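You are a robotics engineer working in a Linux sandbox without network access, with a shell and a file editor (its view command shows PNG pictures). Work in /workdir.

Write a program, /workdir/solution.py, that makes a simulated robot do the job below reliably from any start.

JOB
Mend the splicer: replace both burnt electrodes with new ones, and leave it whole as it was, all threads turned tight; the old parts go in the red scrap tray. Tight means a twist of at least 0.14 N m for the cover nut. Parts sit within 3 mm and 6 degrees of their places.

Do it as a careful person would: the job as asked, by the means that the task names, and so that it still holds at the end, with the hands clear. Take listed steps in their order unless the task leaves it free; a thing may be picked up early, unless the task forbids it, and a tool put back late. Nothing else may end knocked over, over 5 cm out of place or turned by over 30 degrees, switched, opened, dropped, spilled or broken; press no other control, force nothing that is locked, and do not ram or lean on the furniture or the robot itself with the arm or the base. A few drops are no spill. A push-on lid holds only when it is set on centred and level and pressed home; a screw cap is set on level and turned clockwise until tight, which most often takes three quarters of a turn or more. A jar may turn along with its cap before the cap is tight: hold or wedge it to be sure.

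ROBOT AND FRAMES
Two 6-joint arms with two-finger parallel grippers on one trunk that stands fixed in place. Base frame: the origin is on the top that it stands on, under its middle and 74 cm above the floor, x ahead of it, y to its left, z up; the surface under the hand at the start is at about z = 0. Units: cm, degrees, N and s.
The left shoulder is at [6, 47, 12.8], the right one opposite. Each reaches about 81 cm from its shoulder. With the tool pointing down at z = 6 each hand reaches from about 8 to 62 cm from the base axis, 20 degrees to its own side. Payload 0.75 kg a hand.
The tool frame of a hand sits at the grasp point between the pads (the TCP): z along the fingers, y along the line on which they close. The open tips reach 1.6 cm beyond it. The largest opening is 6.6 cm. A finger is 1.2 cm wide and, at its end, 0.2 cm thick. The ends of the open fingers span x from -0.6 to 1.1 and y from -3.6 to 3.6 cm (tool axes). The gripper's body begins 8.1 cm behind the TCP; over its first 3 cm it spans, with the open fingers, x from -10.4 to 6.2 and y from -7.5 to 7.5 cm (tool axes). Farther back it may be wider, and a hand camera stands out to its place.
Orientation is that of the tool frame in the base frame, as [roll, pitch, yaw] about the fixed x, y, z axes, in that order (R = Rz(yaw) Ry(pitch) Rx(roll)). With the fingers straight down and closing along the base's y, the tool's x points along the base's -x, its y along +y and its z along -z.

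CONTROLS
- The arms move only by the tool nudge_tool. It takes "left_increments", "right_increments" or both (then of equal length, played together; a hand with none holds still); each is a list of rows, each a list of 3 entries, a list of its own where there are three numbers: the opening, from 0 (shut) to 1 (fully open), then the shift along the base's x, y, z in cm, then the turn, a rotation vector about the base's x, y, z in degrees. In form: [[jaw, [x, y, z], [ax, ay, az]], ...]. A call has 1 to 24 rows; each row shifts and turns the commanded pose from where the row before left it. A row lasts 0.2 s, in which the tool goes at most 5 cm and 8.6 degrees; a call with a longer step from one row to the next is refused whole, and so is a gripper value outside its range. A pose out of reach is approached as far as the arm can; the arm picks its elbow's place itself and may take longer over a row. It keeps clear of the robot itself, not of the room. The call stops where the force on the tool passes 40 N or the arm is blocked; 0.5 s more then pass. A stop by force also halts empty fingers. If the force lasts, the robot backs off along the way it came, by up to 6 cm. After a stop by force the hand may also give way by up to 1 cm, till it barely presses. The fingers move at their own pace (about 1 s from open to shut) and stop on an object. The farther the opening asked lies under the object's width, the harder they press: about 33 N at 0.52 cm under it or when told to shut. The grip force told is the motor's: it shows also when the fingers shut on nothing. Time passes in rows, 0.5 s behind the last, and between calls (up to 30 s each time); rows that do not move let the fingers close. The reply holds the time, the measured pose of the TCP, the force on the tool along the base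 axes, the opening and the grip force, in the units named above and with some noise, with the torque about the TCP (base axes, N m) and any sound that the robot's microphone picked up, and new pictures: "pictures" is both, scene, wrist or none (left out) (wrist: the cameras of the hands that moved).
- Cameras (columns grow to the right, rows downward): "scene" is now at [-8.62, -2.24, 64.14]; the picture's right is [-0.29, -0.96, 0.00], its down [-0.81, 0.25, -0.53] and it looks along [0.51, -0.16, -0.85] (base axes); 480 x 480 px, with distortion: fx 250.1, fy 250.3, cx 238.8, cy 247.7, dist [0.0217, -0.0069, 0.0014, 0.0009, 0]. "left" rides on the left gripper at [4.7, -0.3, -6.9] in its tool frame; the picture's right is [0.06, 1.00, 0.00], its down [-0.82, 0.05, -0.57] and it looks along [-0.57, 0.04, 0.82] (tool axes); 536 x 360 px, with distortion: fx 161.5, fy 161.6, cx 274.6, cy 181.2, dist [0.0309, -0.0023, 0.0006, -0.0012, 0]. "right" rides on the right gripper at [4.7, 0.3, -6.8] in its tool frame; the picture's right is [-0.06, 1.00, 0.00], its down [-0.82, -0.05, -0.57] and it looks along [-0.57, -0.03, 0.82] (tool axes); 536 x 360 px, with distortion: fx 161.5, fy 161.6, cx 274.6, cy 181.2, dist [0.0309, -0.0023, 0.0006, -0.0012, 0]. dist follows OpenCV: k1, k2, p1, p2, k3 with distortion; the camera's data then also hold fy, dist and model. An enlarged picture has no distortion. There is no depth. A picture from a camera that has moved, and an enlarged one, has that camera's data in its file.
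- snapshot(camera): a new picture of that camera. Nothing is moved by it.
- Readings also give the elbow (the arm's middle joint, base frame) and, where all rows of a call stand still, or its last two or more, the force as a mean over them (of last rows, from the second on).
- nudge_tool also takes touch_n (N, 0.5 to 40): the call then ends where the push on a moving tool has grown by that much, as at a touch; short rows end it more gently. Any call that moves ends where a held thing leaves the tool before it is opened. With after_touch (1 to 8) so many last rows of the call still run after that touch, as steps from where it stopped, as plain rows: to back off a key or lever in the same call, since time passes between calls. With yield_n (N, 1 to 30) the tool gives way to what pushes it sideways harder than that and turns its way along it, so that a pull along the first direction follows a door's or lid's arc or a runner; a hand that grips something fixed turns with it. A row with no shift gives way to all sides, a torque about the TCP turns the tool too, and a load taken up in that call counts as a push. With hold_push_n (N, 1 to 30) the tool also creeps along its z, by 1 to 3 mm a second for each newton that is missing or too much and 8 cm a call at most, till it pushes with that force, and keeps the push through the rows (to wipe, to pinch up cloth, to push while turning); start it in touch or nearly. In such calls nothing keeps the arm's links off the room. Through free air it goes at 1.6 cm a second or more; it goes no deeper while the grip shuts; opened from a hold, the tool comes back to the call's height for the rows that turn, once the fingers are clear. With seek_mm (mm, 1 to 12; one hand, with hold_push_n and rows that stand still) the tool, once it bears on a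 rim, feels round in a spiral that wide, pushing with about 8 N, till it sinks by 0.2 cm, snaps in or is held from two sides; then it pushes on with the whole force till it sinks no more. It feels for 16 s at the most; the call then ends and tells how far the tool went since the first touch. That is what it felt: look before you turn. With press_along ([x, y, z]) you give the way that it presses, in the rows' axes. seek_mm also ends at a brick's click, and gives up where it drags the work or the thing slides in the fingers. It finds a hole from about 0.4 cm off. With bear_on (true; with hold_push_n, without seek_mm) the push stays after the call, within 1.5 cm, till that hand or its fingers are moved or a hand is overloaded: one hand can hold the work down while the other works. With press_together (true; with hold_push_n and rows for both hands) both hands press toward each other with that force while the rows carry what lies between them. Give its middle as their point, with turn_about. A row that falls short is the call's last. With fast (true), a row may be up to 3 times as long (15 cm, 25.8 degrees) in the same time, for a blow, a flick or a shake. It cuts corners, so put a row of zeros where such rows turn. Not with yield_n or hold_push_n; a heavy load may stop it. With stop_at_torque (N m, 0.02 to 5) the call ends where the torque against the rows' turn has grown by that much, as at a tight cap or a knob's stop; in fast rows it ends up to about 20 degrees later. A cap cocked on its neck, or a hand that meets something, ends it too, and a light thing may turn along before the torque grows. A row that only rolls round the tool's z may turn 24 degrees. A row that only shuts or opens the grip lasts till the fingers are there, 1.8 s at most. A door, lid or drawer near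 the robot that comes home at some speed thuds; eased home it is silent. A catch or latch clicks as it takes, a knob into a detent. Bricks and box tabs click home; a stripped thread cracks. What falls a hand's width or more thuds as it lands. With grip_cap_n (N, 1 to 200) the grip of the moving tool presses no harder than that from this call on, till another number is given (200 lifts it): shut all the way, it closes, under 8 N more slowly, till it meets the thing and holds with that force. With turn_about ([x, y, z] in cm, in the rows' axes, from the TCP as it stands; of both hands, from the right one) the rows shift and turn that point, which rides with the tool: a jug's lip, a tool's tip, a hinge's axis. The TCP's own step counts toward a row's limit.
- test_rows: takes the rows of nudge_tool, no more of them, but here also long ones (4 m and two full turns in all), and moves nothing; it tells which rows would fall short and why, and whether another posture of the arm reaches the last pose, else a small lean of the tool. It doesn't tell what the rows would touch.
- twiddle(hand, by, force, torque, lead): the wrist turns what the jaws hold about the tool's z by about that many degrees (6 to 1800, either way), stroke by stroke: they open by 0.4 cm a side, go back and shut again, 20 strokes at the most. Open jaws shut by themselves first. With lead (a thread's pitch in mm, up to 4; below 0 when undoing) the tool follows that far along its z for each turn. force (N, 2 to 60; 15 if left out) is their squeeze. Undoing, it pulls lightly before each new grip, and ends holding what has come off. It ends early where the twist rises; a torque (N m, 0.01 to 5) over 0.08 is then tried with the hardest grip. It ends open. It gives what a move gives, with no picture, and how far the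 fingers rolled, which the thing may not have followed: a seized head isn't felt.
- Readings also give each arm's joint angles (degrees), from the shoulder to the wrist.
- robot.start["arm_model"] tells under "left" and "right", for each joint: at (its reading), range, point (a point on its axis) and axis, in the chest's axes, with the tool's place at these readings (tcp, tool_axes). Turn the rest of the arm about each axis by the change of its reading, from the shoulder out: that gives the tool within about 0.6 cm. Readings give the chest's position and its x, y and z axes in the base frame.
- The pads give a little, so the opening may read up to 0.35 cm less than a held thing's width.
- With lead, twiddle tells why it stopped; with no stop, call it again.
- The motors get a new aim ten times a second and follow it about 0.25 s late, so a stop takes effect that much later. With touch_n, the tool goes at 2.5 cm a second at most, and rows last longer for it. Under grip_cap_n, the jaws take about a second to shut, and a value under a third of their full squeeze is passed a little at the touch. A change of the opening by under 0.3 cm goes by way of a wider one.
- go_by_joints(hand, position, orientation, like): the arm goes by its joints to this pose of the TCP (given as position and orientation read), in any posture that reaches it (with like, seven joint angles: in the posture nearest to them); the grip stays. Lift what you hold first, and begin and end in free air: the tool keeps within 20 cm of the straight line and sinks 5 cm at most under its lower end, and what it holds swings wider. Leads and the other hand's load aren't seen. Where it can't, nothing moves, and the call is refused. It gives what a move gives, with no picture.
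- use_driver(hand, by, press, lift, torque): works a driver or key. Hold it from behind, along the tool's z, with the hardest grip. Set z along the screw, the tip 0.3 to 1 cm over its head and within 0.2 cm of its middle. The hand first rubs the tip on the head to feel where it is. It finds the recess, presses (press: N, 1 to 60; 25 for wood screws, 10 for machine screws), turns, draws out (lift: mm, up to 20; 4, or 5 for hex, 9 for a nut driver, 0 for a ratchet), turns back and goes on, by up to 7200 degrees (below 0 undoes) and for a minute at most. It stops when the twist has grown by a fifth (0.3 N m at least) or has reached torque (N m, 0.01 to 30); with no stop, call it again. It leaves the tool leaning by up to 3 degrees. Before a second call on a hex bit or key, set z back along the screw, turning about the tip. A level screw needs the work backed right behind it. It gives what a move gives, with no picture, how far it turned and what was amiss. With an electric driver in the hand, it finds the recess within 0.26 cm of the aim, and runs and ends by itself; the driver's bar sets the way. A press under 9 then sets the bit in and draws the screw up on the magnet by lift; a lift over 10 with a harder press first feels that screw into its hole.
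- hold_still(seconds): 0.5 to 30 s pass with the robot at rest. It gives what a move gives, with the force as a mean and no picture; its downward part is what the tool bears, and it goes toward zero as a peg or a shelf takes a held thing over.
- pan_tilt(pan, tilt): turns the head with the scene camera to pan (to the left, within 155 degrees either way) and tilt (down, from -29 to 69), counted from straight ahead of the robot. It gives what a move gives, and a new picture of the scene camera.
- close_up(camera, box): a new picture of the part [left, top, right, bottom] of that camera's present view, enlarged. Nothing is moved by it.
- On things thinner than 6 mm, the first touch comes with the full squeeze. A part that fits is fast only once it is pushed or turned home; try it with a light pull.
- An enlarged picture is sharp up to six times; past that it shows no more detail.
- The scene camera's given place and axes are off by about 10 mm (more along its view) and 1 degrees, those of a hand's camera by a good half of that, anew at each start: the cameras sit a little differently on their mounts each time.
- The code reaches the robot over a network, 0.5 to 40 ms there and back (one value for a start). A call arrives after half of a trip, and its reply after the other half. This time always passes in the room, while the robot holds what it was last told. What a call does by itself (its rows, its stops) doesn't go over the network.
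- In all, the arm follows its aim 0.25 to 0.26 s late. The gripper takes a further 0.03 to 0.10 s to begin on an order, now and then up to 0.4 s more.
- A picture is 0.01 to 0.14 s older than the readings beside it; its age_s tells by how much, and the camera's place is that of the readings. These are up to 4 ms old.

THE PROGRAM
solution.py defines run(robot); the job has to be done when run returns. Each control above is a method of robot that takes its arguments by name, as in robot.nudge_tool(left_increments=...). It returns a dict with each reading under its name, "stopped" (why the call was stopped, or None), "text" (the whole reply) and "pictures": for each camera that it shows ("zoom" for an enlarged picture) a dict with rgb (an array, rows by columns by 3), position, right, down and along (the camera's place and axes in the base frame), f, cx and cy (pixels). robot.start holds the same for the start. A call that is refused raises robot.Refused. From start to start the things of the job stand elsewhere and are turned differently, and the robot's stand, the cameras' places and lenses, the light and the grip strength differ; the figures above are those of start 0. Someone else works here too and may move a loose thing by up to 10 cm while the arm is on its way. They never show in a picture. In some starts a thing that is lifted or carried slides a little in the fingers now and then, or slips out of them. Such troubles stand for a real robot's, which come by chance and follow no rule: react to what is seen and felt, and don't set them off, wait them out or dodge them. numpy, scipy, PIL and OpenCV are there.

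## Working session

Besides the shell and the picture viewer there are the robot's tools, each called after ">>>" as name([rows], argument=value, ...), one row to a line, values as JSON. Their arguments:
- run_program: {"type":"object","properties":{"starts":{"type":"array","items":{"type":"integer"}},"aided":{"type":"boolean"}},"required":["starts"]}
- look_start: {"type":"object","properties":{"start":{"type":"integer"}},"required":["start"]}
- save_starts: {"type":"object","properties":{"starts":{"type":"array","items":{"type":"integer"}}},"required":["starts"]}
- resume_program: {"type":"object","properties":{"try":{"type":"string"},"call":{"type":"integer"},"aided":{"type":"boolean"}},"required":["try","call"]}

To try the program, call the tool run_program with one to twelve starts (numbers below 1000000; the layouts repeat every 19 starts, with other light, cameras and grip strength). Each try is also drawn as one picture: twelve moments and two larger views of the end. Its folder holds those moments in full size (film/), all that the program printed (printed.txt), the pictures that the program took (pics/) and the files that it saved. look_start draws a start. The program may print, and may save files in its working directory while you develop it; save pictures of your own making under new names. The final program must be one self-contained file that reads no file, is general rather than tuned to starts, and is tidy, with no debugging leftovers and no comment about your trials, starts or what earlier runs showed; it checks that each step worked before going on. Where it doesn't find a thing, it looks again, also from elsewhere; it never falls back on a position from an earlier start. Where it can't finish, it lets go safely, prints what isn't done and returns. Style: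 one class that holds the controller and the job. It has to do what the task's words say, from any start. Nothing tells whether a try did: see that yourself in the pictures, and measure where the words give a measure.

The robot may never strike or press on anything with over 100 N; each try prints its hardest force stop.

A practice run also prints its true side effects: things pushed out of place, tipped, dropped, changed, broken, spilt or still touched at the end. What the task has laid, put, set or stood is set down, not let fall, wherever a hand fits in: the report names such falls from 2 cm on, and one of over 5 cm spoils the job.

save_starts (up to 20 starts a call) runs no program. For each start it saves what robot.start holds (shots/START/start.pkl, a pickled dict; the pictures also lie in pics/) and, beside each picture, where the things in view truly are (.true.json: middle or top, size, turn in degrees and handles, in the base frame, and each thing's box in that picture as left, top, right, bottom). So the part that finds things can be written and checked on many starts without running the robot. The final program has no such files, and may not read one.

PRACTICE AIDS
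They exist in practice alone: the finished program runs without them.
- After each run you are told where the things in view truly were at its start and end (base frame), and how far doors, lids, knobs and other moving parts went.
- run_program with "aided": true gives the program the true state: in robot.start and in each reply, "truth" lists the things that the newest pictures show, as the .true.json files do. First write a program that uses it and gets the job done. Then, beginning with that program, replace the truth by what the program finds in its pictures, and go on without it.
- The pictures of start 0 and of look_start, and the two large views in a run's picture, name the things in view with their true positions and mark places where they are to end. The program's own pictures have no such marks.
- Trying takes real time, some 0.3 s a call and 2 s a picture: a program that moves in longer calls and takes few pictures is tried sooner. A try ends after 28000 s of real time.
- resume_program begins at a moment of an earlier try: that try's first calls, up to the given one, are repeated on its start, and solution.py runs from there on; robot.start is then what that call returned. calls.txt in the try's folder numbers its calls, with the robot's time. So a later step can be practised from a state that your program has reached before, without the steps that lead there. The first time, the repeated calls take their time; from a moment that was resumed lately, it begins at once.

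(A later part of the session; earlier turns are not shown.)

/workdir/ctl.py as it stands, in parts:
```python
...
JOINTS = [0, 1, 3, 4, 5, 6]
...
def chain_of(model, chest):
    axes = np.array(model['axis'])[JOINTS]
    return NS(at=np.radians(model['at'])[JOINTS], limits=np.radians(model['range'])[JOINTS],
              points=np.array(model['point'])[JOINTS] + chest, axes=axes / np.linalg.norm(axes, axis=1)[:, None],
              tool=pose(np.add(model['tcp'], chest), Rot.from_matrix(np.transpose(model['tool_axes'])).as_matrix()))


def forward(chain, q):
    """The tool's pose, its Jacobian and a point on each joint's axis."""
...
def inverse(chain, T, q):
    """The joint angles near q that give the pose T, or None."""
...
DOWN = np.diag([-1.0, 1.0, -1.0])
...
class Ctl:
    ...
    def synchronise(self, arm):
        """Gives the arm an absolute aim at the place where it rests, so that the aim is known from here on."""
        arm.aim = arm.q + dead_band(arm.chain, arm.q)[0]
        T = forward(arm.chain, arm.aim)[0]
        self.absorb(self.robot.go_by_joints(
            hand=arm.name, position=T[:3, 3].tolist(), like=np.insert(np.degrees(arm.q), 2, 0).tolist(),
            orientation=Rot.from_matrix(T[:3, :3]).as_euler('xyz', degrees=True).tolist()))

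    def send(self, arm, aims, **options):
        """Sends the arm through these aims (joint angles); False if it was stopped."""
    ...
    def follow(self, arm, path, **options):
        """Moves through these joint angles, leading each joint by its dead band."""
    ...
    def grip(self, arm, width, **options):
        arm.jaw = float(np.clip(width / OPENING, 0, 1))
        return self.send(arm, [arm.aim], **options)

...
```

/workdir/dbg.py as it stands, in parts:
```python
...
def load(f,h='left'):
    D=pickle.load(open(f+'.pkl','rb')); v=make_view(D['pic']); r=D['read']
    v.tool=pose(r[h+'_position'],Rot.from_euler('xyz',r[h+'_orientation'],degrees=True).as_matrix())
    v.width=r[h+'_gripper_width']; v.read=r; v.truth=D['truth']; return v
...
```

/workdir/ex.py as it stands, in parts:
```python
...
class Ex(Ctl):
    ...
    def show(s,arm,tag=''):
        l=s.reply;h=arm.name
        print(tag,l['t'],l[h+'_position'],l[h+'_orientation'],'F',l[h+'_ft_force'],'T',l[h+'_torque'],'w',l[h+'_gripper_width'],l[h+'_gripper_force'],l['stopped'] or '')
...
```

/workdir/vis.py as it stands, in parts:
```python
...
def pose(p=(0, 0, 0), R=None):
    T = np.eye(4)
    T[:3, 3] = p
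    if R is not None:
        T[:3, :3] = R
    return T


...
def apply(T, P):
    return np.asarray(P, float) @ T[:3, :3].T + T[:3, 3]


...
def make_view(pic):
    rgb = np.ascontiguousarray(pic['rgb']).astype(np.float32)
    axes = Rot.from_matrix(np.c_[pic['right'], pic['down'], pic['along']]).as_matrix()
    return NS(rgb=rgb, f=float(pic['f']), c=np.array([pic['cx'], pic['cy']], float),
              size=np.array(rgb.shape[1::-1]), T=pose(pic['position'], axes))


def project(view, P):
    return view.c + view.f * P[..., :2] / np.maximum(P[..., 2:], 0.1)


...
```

View /tmp/m.png

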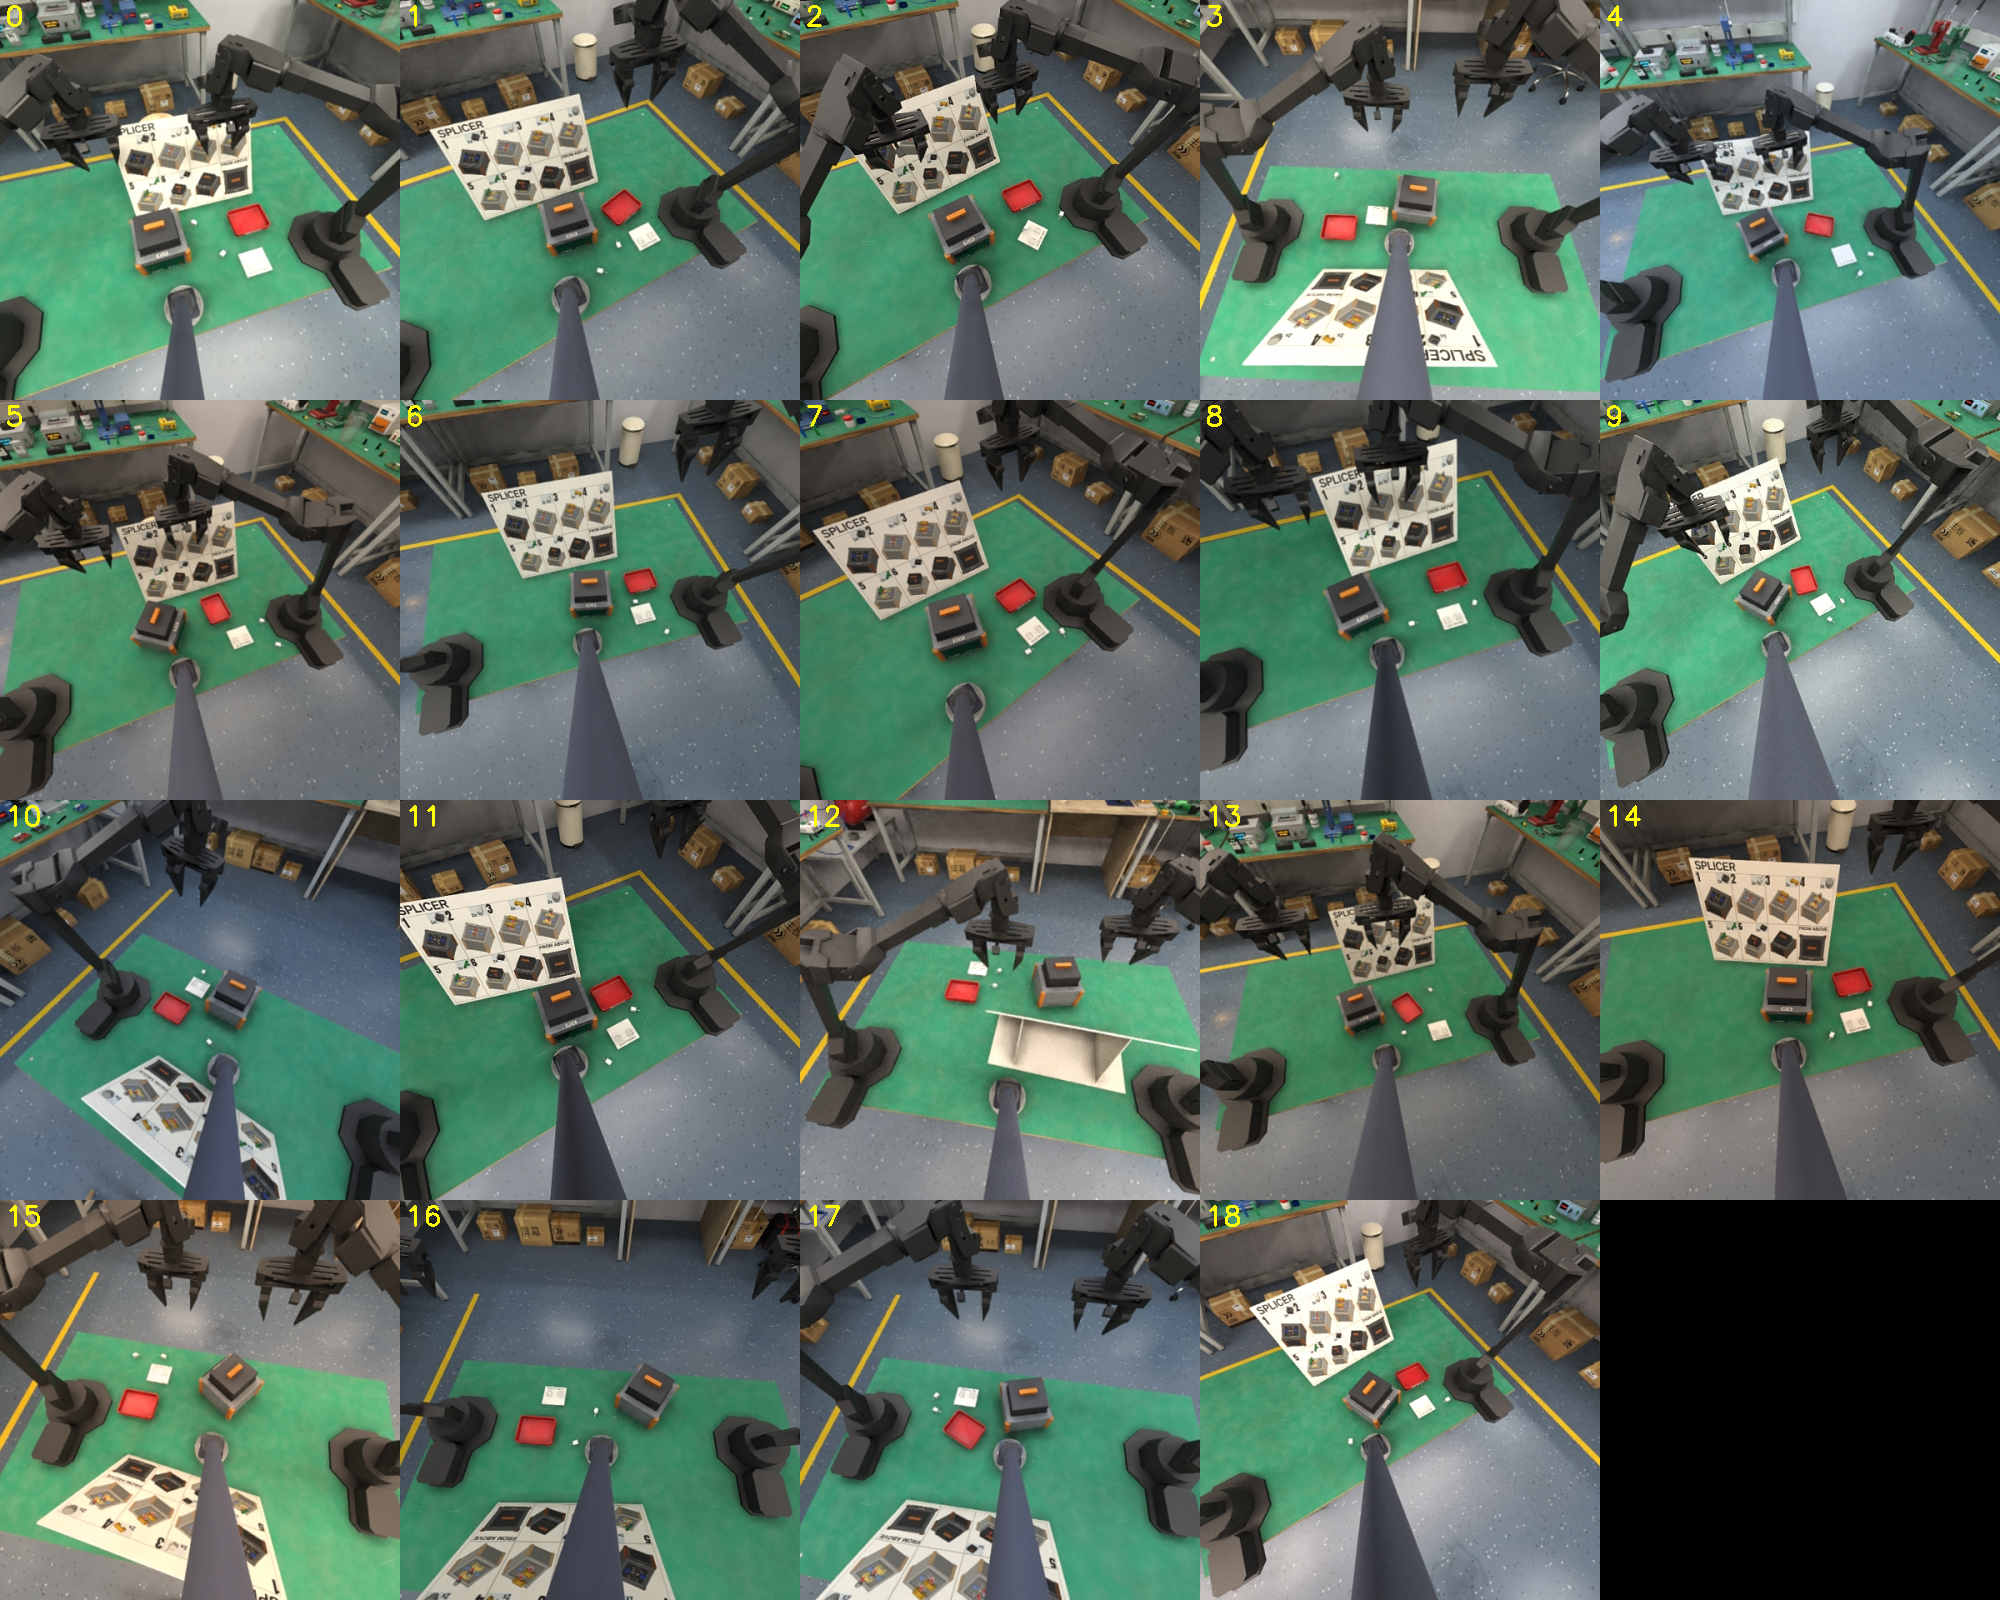

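```bash
cd /workdir && cat t4.py; python3 - <<'EOF'
from ctl import *
import pickle
np.set_printoptions(precision=2,suppress=True,linewidth=200)
st=pickle.load(open('shots/0/start.pkl','rb'))
print(st['arm_model']['left'])
ch=chain_of(st['arm_model']['left'],st['chest position'])
print(np.degrees(ch.limits))
q0=np.radians(st['left_joint angles'])[JOINTS]
T,J,P=forward(ch,np.radians([0,0,90,0,90,0]));print(T,P)
T,J,P=forward(ch,np.radians([0,0,0,0,0,0]));print(T,P)
T,J,P=forward(ch,np.radians([30,0,90,0,90,10]));print(T,P)
for z in (1,6,12,15,18,21,24,27,30,33,36):
    q=np.radians([0,0,90,0,90,0]);ok=[]
    q=inverse(ch,pose([6+30,47,z],DOWN),q)
    for sg in(1,-1):
        qq=q
        for r in np.arange(30,70 if sg>0 else 4,sg*.5):
            n=inverse(ch,pose([6+r,47,z],DOWN),qq)
            if n is None:break
            qq=n
        ok.append((r-sg*.5,np.degrees(qq)[[1,2,4]]))
    print(z,ok)
for s in range(19):
    st=pickle.load(open(f'shots/{s}/start.pkl','rb'));print(s,st['left_position'],st['right_position'],st['left_joint angles'][0],st['right_joint angles'][0],st['chest position'])
EOF
```

```text
from dbg import *
from scipy.optimize import least_squares
import glob
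def contour(v):
    g=cv2.GaussianBlur(v.rgb[...,1],(0,0),.5);k=4
    G=cv2.resize(g,None,fx=k,fy=k,interpolation=cv2.INTER_CUBIC)
    hi=cv2.dilate(G,np.ones((33,33)));lo=cv2.erode(G,np.ones((33,33)))
    m=((G<(hi+lo)/2)&(hi-lo>60)|(G<60)).astype(np.uint8)
    cs,_=cv2.findContours(m,cv2.RETR_LIST,cv2.CHAIN_APPROX_NONE)
    P=np.vstack([(c[::6,0]+.5)/k-.5 for c in cs if len(c)>600])
    return P[((P>3)&(P<v.size-4)).all(1)]
names='tw ti to fn ff fi fo k'.split();x0=[.5,.05,.2,1.05,-.9,.25,1.8,1]
def poly(x,w,s):
    tw,ti,to,fn,ff,fi,fo,k=x;g=w/2
    a=np.array([tw,s*(g+to),1.6]);b=np.array([tw,s*(g+ti),1.6]);c=np.array([-tw,s*(g+ti),1.6])
    return np.array([[fn,s*(g+fo),-1.4],a,b,c,[ff,s*(g+fi),-1.4]])
data=[]
for hi,(h,pat,ws) in enumerate((('left','fl',[6.6,4.402,2.198,.792,2.198,4.402]),('right','fr',[6.6,4.402,2.198,.792]))):
    for f,w in zip(sorted(glob.glob('runs/008_start0/%s[0-9]*.pkl'%pat)),ws):
        v=load(f[:-4],h); v.w=w; v.P=contour(v); v.hi=hi; data.append(v)
NOM=[None,None]
for hi,sg in((0,1),(1,-1)):
    NOM[hi]=pose([4.7,-.3*sg,-6.8],Rot.from_matrix(np.array([[.06*sg,.998,0],[-.817,.049*sg,-.575],[-.574,.035*sg,.818]]).T).as_matrix())
def dist(v,x,dl,dw=0):
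    T=moved(inv(NOM[v.hi]),np.array([0,0,1.6]),dl);best=np.full(len(v.P),1e9)
    for s in(-1,1):
        uv=project(v,apply(T,poly(x,v.w+dw,s)))
        for a,b in zip(uv[:-1],uv[1:]):
            t=(b-a)/np.linalg.norm(b-a);u=(v.P-a)@t;d=(v.P-a)@np.array([-t[1],t[0]])
            d=np.where((u>1)&(u<np.linalg.norm(b-a)-1),d,1e9);best=np.where(np.abs(d)<np.abs(best),d,best)
    return best
def res(x,c):
    return np.concatenate([np.clip(dist(v,x[:8],x[8+6*v.hi:][:6]),-c,c) for v in data]+[x[11:14]*300,x[17:20]*300])
x=np.r_[x0,.42,-.33,.38,0,0,0,0,0.,0,0,0,0]
# coarse for right
best=min(((np.abs(np.clip(dist(data[8],x[:8],np.array([a,b,c,0,0,0])),-8,8)).mean(),a,b,c) for a in np.arange(-.8,.8,.1) for b in np.arange(-.8,.8,.1) for c in np.arange(-.8,.8,.2)));x[14:17]=best[1:]
for c in(15,6,3,1.5):
    s=least_squares(res,x,args=(c,),loss='soft_l1',diff_step=None,x_scale=np.r_[[.1]*11,[.01]*3,[.1]*3,[.01]*3]);x=s.x
    print(dict(zip(names,x[:8].round(3).tolist())),x[8:11],np.degrees(x[11:14]),x[14:17],np.degrees(x[17:20]))
for v in data:
    e=dist(v,x[:8],x[8+6*v.hi:][:6]);ok=np.abs(e)<1.5
    dw=min(np.arange(-.1,.1,.005),key=lambda dw:np.clip(np.abs(dist(v,x[:8],x[8+6*v.hi:][:6],dw)),0,1.5).mean())
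    print(v.hi,v.w,ok.mean().round(2),e[ok].std().round(2),round(dw,3))
{'at': [52.74, 22.85, 0.0, 51.06, 0.08, 107.1, 52.45], 'range': [[-175.0, 175.0], [-104.0, 70.0], [0.0, 0.0], [2.0, 178.0], [-175.0, 175.0], [-105.0, 126.0], [-175.0, 175.0]], 'point': [[6.0, 47.0, -4.8], [6.0, 47.0, 0.0], [6.0, 47.0, 0.0], [16.38, 33.36, 25.34], [28.01, 18.07, 30.88], [33.83, 10.42, 33.66], [33.7, 10.56, 23.18]], 'axis': [[0.0, 0.0, -1.0], [0.7959, 0.6055, 0.0], [0.0, 0.0, 0.0], [0.7959, 0.6055, 0.0], [-0.5817, 0.7647, -0.2773], [0.7961, 0.6052, -0.0014], [0.0117, -0.0131, 0.9998]], 'slides': [False, False, False, False, False, False, False], 'tcp': [33.6, 10.68, 13.68], 'tool_axes': [[-0.9999, 0.0046, 0.0109], [0.0047, 0.9999, 0.0131], [-0.0109, 0.0131, -0.9999]]}
[[-175.  175.]
 [-104.   70.]
 [   2.  178.]
 [-175.  175.]
 [-105.  126.]
 [-175.  175.]]
[[-1.   -0.    0.   41.96]
 [-0.    1.   -0.   47.  ]
 [-0.   -0.   -1.   22.83]
 [ 0.    0.    0.    1.  ]] [[ 6.   47.01  8.  ]
 [ 6.   47.01 12.8 ]
 [11.96 47.01 42.81]
 [31.95 47.01 42.81]
 [41.95 47.01 42.81]
 [41.95 47.01 32.33]]
[[ 1.    0.   -0.   11.94]
 [-0.    1.    0.   47.  ]
 [ 0.   -0.    1.   92.79]
 [ 0.    0.    0.    1.  ]] [[ 6.   47.01  8.  ]
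 [ 6.   47.01 12.8 ]
 [11.96 47.01 42.81]
 [11.96 47.01 62.8 ]
 [11.95 47.01 72.81]
 [11.95 47.01 83.29]]
[[-0.94  0.34  0.   37.14]
 [ 0.34  0.94 -0.   29.02]
 [-0.   -0.   -1.   22.83]
 [ 0.    0.    0.    1.  ]] [[ 6.   47.01  8.  ]
 [ 6.   47.01 12.8 ]
 [11.16 44.03 42.81]
 [28.47 34.04 42.81]
 [37.14 29.03 42.81]
 [37.13 29.03 32.33]]
1 [(np.float64(59.5), array([63.51, 26.26, 90.28])), (np.float64(5.0), array([-59.9 , 173.53,  66.43]))]
6 [(np.float64(59.0), array([62.53, 18.61, 98.91])), (np.float64(5.0), array([-66.67, 164.67,  82.06]))]
12 [(np.float64(57.0), array([ 53.34,  25.05, 101.67])), (np.float64(5.0), array([-67.39, 153.29,  94.15]))]
15 [(np.float64(56.0), array([ 51.09,  23.51, 105.45])), (np.float64(5.0), array([-66.4 , 147.37,  99.08]))]
18 [(np.float64(55.0), array([ 51.08,  17.48, 111.49])), (np.float64(5.0), array([-64.89, 141.3 , 103.65]))]
21 [(np.float64(53.5), array([ 47.55,  18.21, 114.3 ])), (np.float64(5.0), array([-62.98, 135.04, 107.99]))]
24 [(np.float64(51.5), array([ 41.25,  24.03, 114.77])), (np.float64(5.0), array([-60.74, 128.58, 112.22]))]
27 [(np.float64(50.0), array([ 43.19,  13.72, 123.14])), (np.float64(5.0), array([-58.22, 121.88, 116.39]))]
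30 [(np.float64(47.5), array([ 35.47,  21.86, 122.73])), (np.float64(5.0), array([-55.41, 114.88, 120.59]))]
33 [(np.float64(44.5), array([ 28.54,  27.72, 123.8 ])), (np.float64(5.0), array([-51.56, 107.37, 124.24]))]
36 [(np.float64(40.5), array([ 19.81,  35.75, 124.49])), (np.float64(9.0), array([-42.19,  97.8 , 124.45]))]
0 [33.6, 10.67, 26.5] [29.97, -18.73, 26.65] 52.7 49.7 [0.0, 0.01, 12.8]
1 [30.09, 47.03, 32.5] [26.32, -32.58, 36.08] 0.0 35.4 [-0.01, -0.02, 12.8]
2 [28.67, 2.94, 26.42] [32.11, -26.79, 26.61] 62.8 37.8 [0.01, -0.02, 12.81]
3 [28.07, 6.6, 26.52] [30.14, -18.42, 31.03] 61.4 49.9 [0.01, -0.0, 12.8]
4 [30.44, 17.93, 26.63] [28.05, -6.72, 26.46] 50.0 61.3 [0.01, -0.0, 12.79]
5 [32.3, 14.29, 26.53] [32.98, -12.67, 26.51] 51.2 51.8 [-0.01, -0.01, 12.79]
6 [30.07, 47.02, 32.49] [27.49, -35.29, 36.39] -0.1 28.5 [-0.01, 0.0, 12.79]
7 [30.05, 47.03, 30.63] [35.3, -40.57, 31.03] -0.2 12.4 [0.01, 0.01, 12.82]
8 [32.99, 12.55, 26.52] [33.13, -12.16, 26.51] 51.9 52.1 [0.01, -0.01, 12.81]
9 [28.7, 2.57, 26.44] [38.21, -41.63, 29.35] 62.9 9.5 [0.0, -0.01, 12.8]
10 [30.13, 29.07, 33.5] [30.09, -47.0, 32.54] 36.7 0.1 [-0.02, 0.0, 12.8]
11 [30.03, 46.98, 31.02] [30.96, -46.42, 31.5] 0.1 1.4 [-0.01, -0.01, 12.8]
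12 [28.18, 6.1, 26.47] [33.98, -24.29, 26.63] 61.5 39.1 [0.0, 0.0, 12.8]
13 [30.62, 17.72, 29.78] [27.61, -8.36, 30.2] 50.0 60.8 [-0.01, 0.0, 12.79]
14 [39.63, 47.07, 26.11] [39.64, -36.78, 26.61] 0.0 16.9 [0.02, 0.0, 12.79]
15 [31.7, 15.67, 26.51] [27.36, -9.2, 30.44] 50.7 60.5 [-0.01, 0.01, 12.81]
16 [30.08, 46.99, 31.3] [35.22, -37.7, 31.62] 0.2 17.7 [-0.0, -0.0, 12.78]
17 [31.52, 15.95, 26.56] [31.54, -15.82, 26.55] 50.6 50.7 [0.02, 0.01, 12.8]
18 [39.64, 47.08, 26.17] [37.23, -40.32, 26.67] 0.0 12.1 [0.02, 0.01, 12.81]
```

```bash
cd /workdir && cat > solution.py <<'EOF'
import sys,time; sys.path.insert(0,'/workdir')
from ex import *
def run(robot):
    c=Ex(robot);c.verbose=False
    def save(name,reply,**kw):
        p=reply['pictures']['zoom'];v=make_view(p);v.rgb=v.rgb.astype(np.uint8);v.truth=reply.get('truth');vars(v).update(kw);pickle.dump(v,open(name+'.pkl','wb'));return v
    for h,a in c.arms.items():
        c.synchronise(a)
        q=inverse(a.chain,pose([34,47 if h=='left' else -47,33],DOWN),np.radians([0,0,90,0,90,0]))
        mid=q.copy();mid[[0,5]]=a.q[[0,5]]
        c.follow(a,np.vstack([np.linspace(a.q,mid,6)[1:],np.linspace(mid,q,10)[1:]]));c.show(a)
    robot.pan_tilt(pan=0,tilt=69)
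    v=save('whole',robot.close_up(camera='scene',box=[0,0,480,480]))
    for k,t in enumerate(v.truth):
        if t['name'] in('new electrode','electrode holder','splicer body','red scrap tray') and 'centre' in t:
            uv=project(v,apply(inv(v.T),t['centre']));r=40 if 'elec' in t['name'] else 70
            uv=np.clip(uv,r,480-r)
            save('z%d_%s'%(k,t['name'].split()[-1]),robot.close_up(camera='scene',box=[int(uv[0]-r),int(uv[1]-r),int(uv[0]+r),int(uv[1]+r)]),thing=t)
    for h,a in c.arms.items():
        for w in (4.4,1.5):
            c.grip(a,w);c.send(a,[a.aim]);save('f_%s_%d'%(h,w*10),robot.close_up(camera=h,box=[180,110,360,231]),width=a.width,ask=w,read=a.read)
    a=c.arms['right']
    r=robot.test_rows(right_increments=[[1,[-28,10,0],[0,0,0]],[1,[0,0,-31],[0,0,0]],[1,[0,0,0],[0,0,90]],[1,[0,0,0],[0,0,80]]]);print({k:v for k,v in r.items() if k!='pictures'})
    r=robot.test_rows(right_increments=[[1,[-10,20,0],[0,0,0]],[1,[0,0,-10],[0,0,0]]]);print({k:v for k,v in r.items() if k!='pictures'})
EOF
```

```text
(no output)
```

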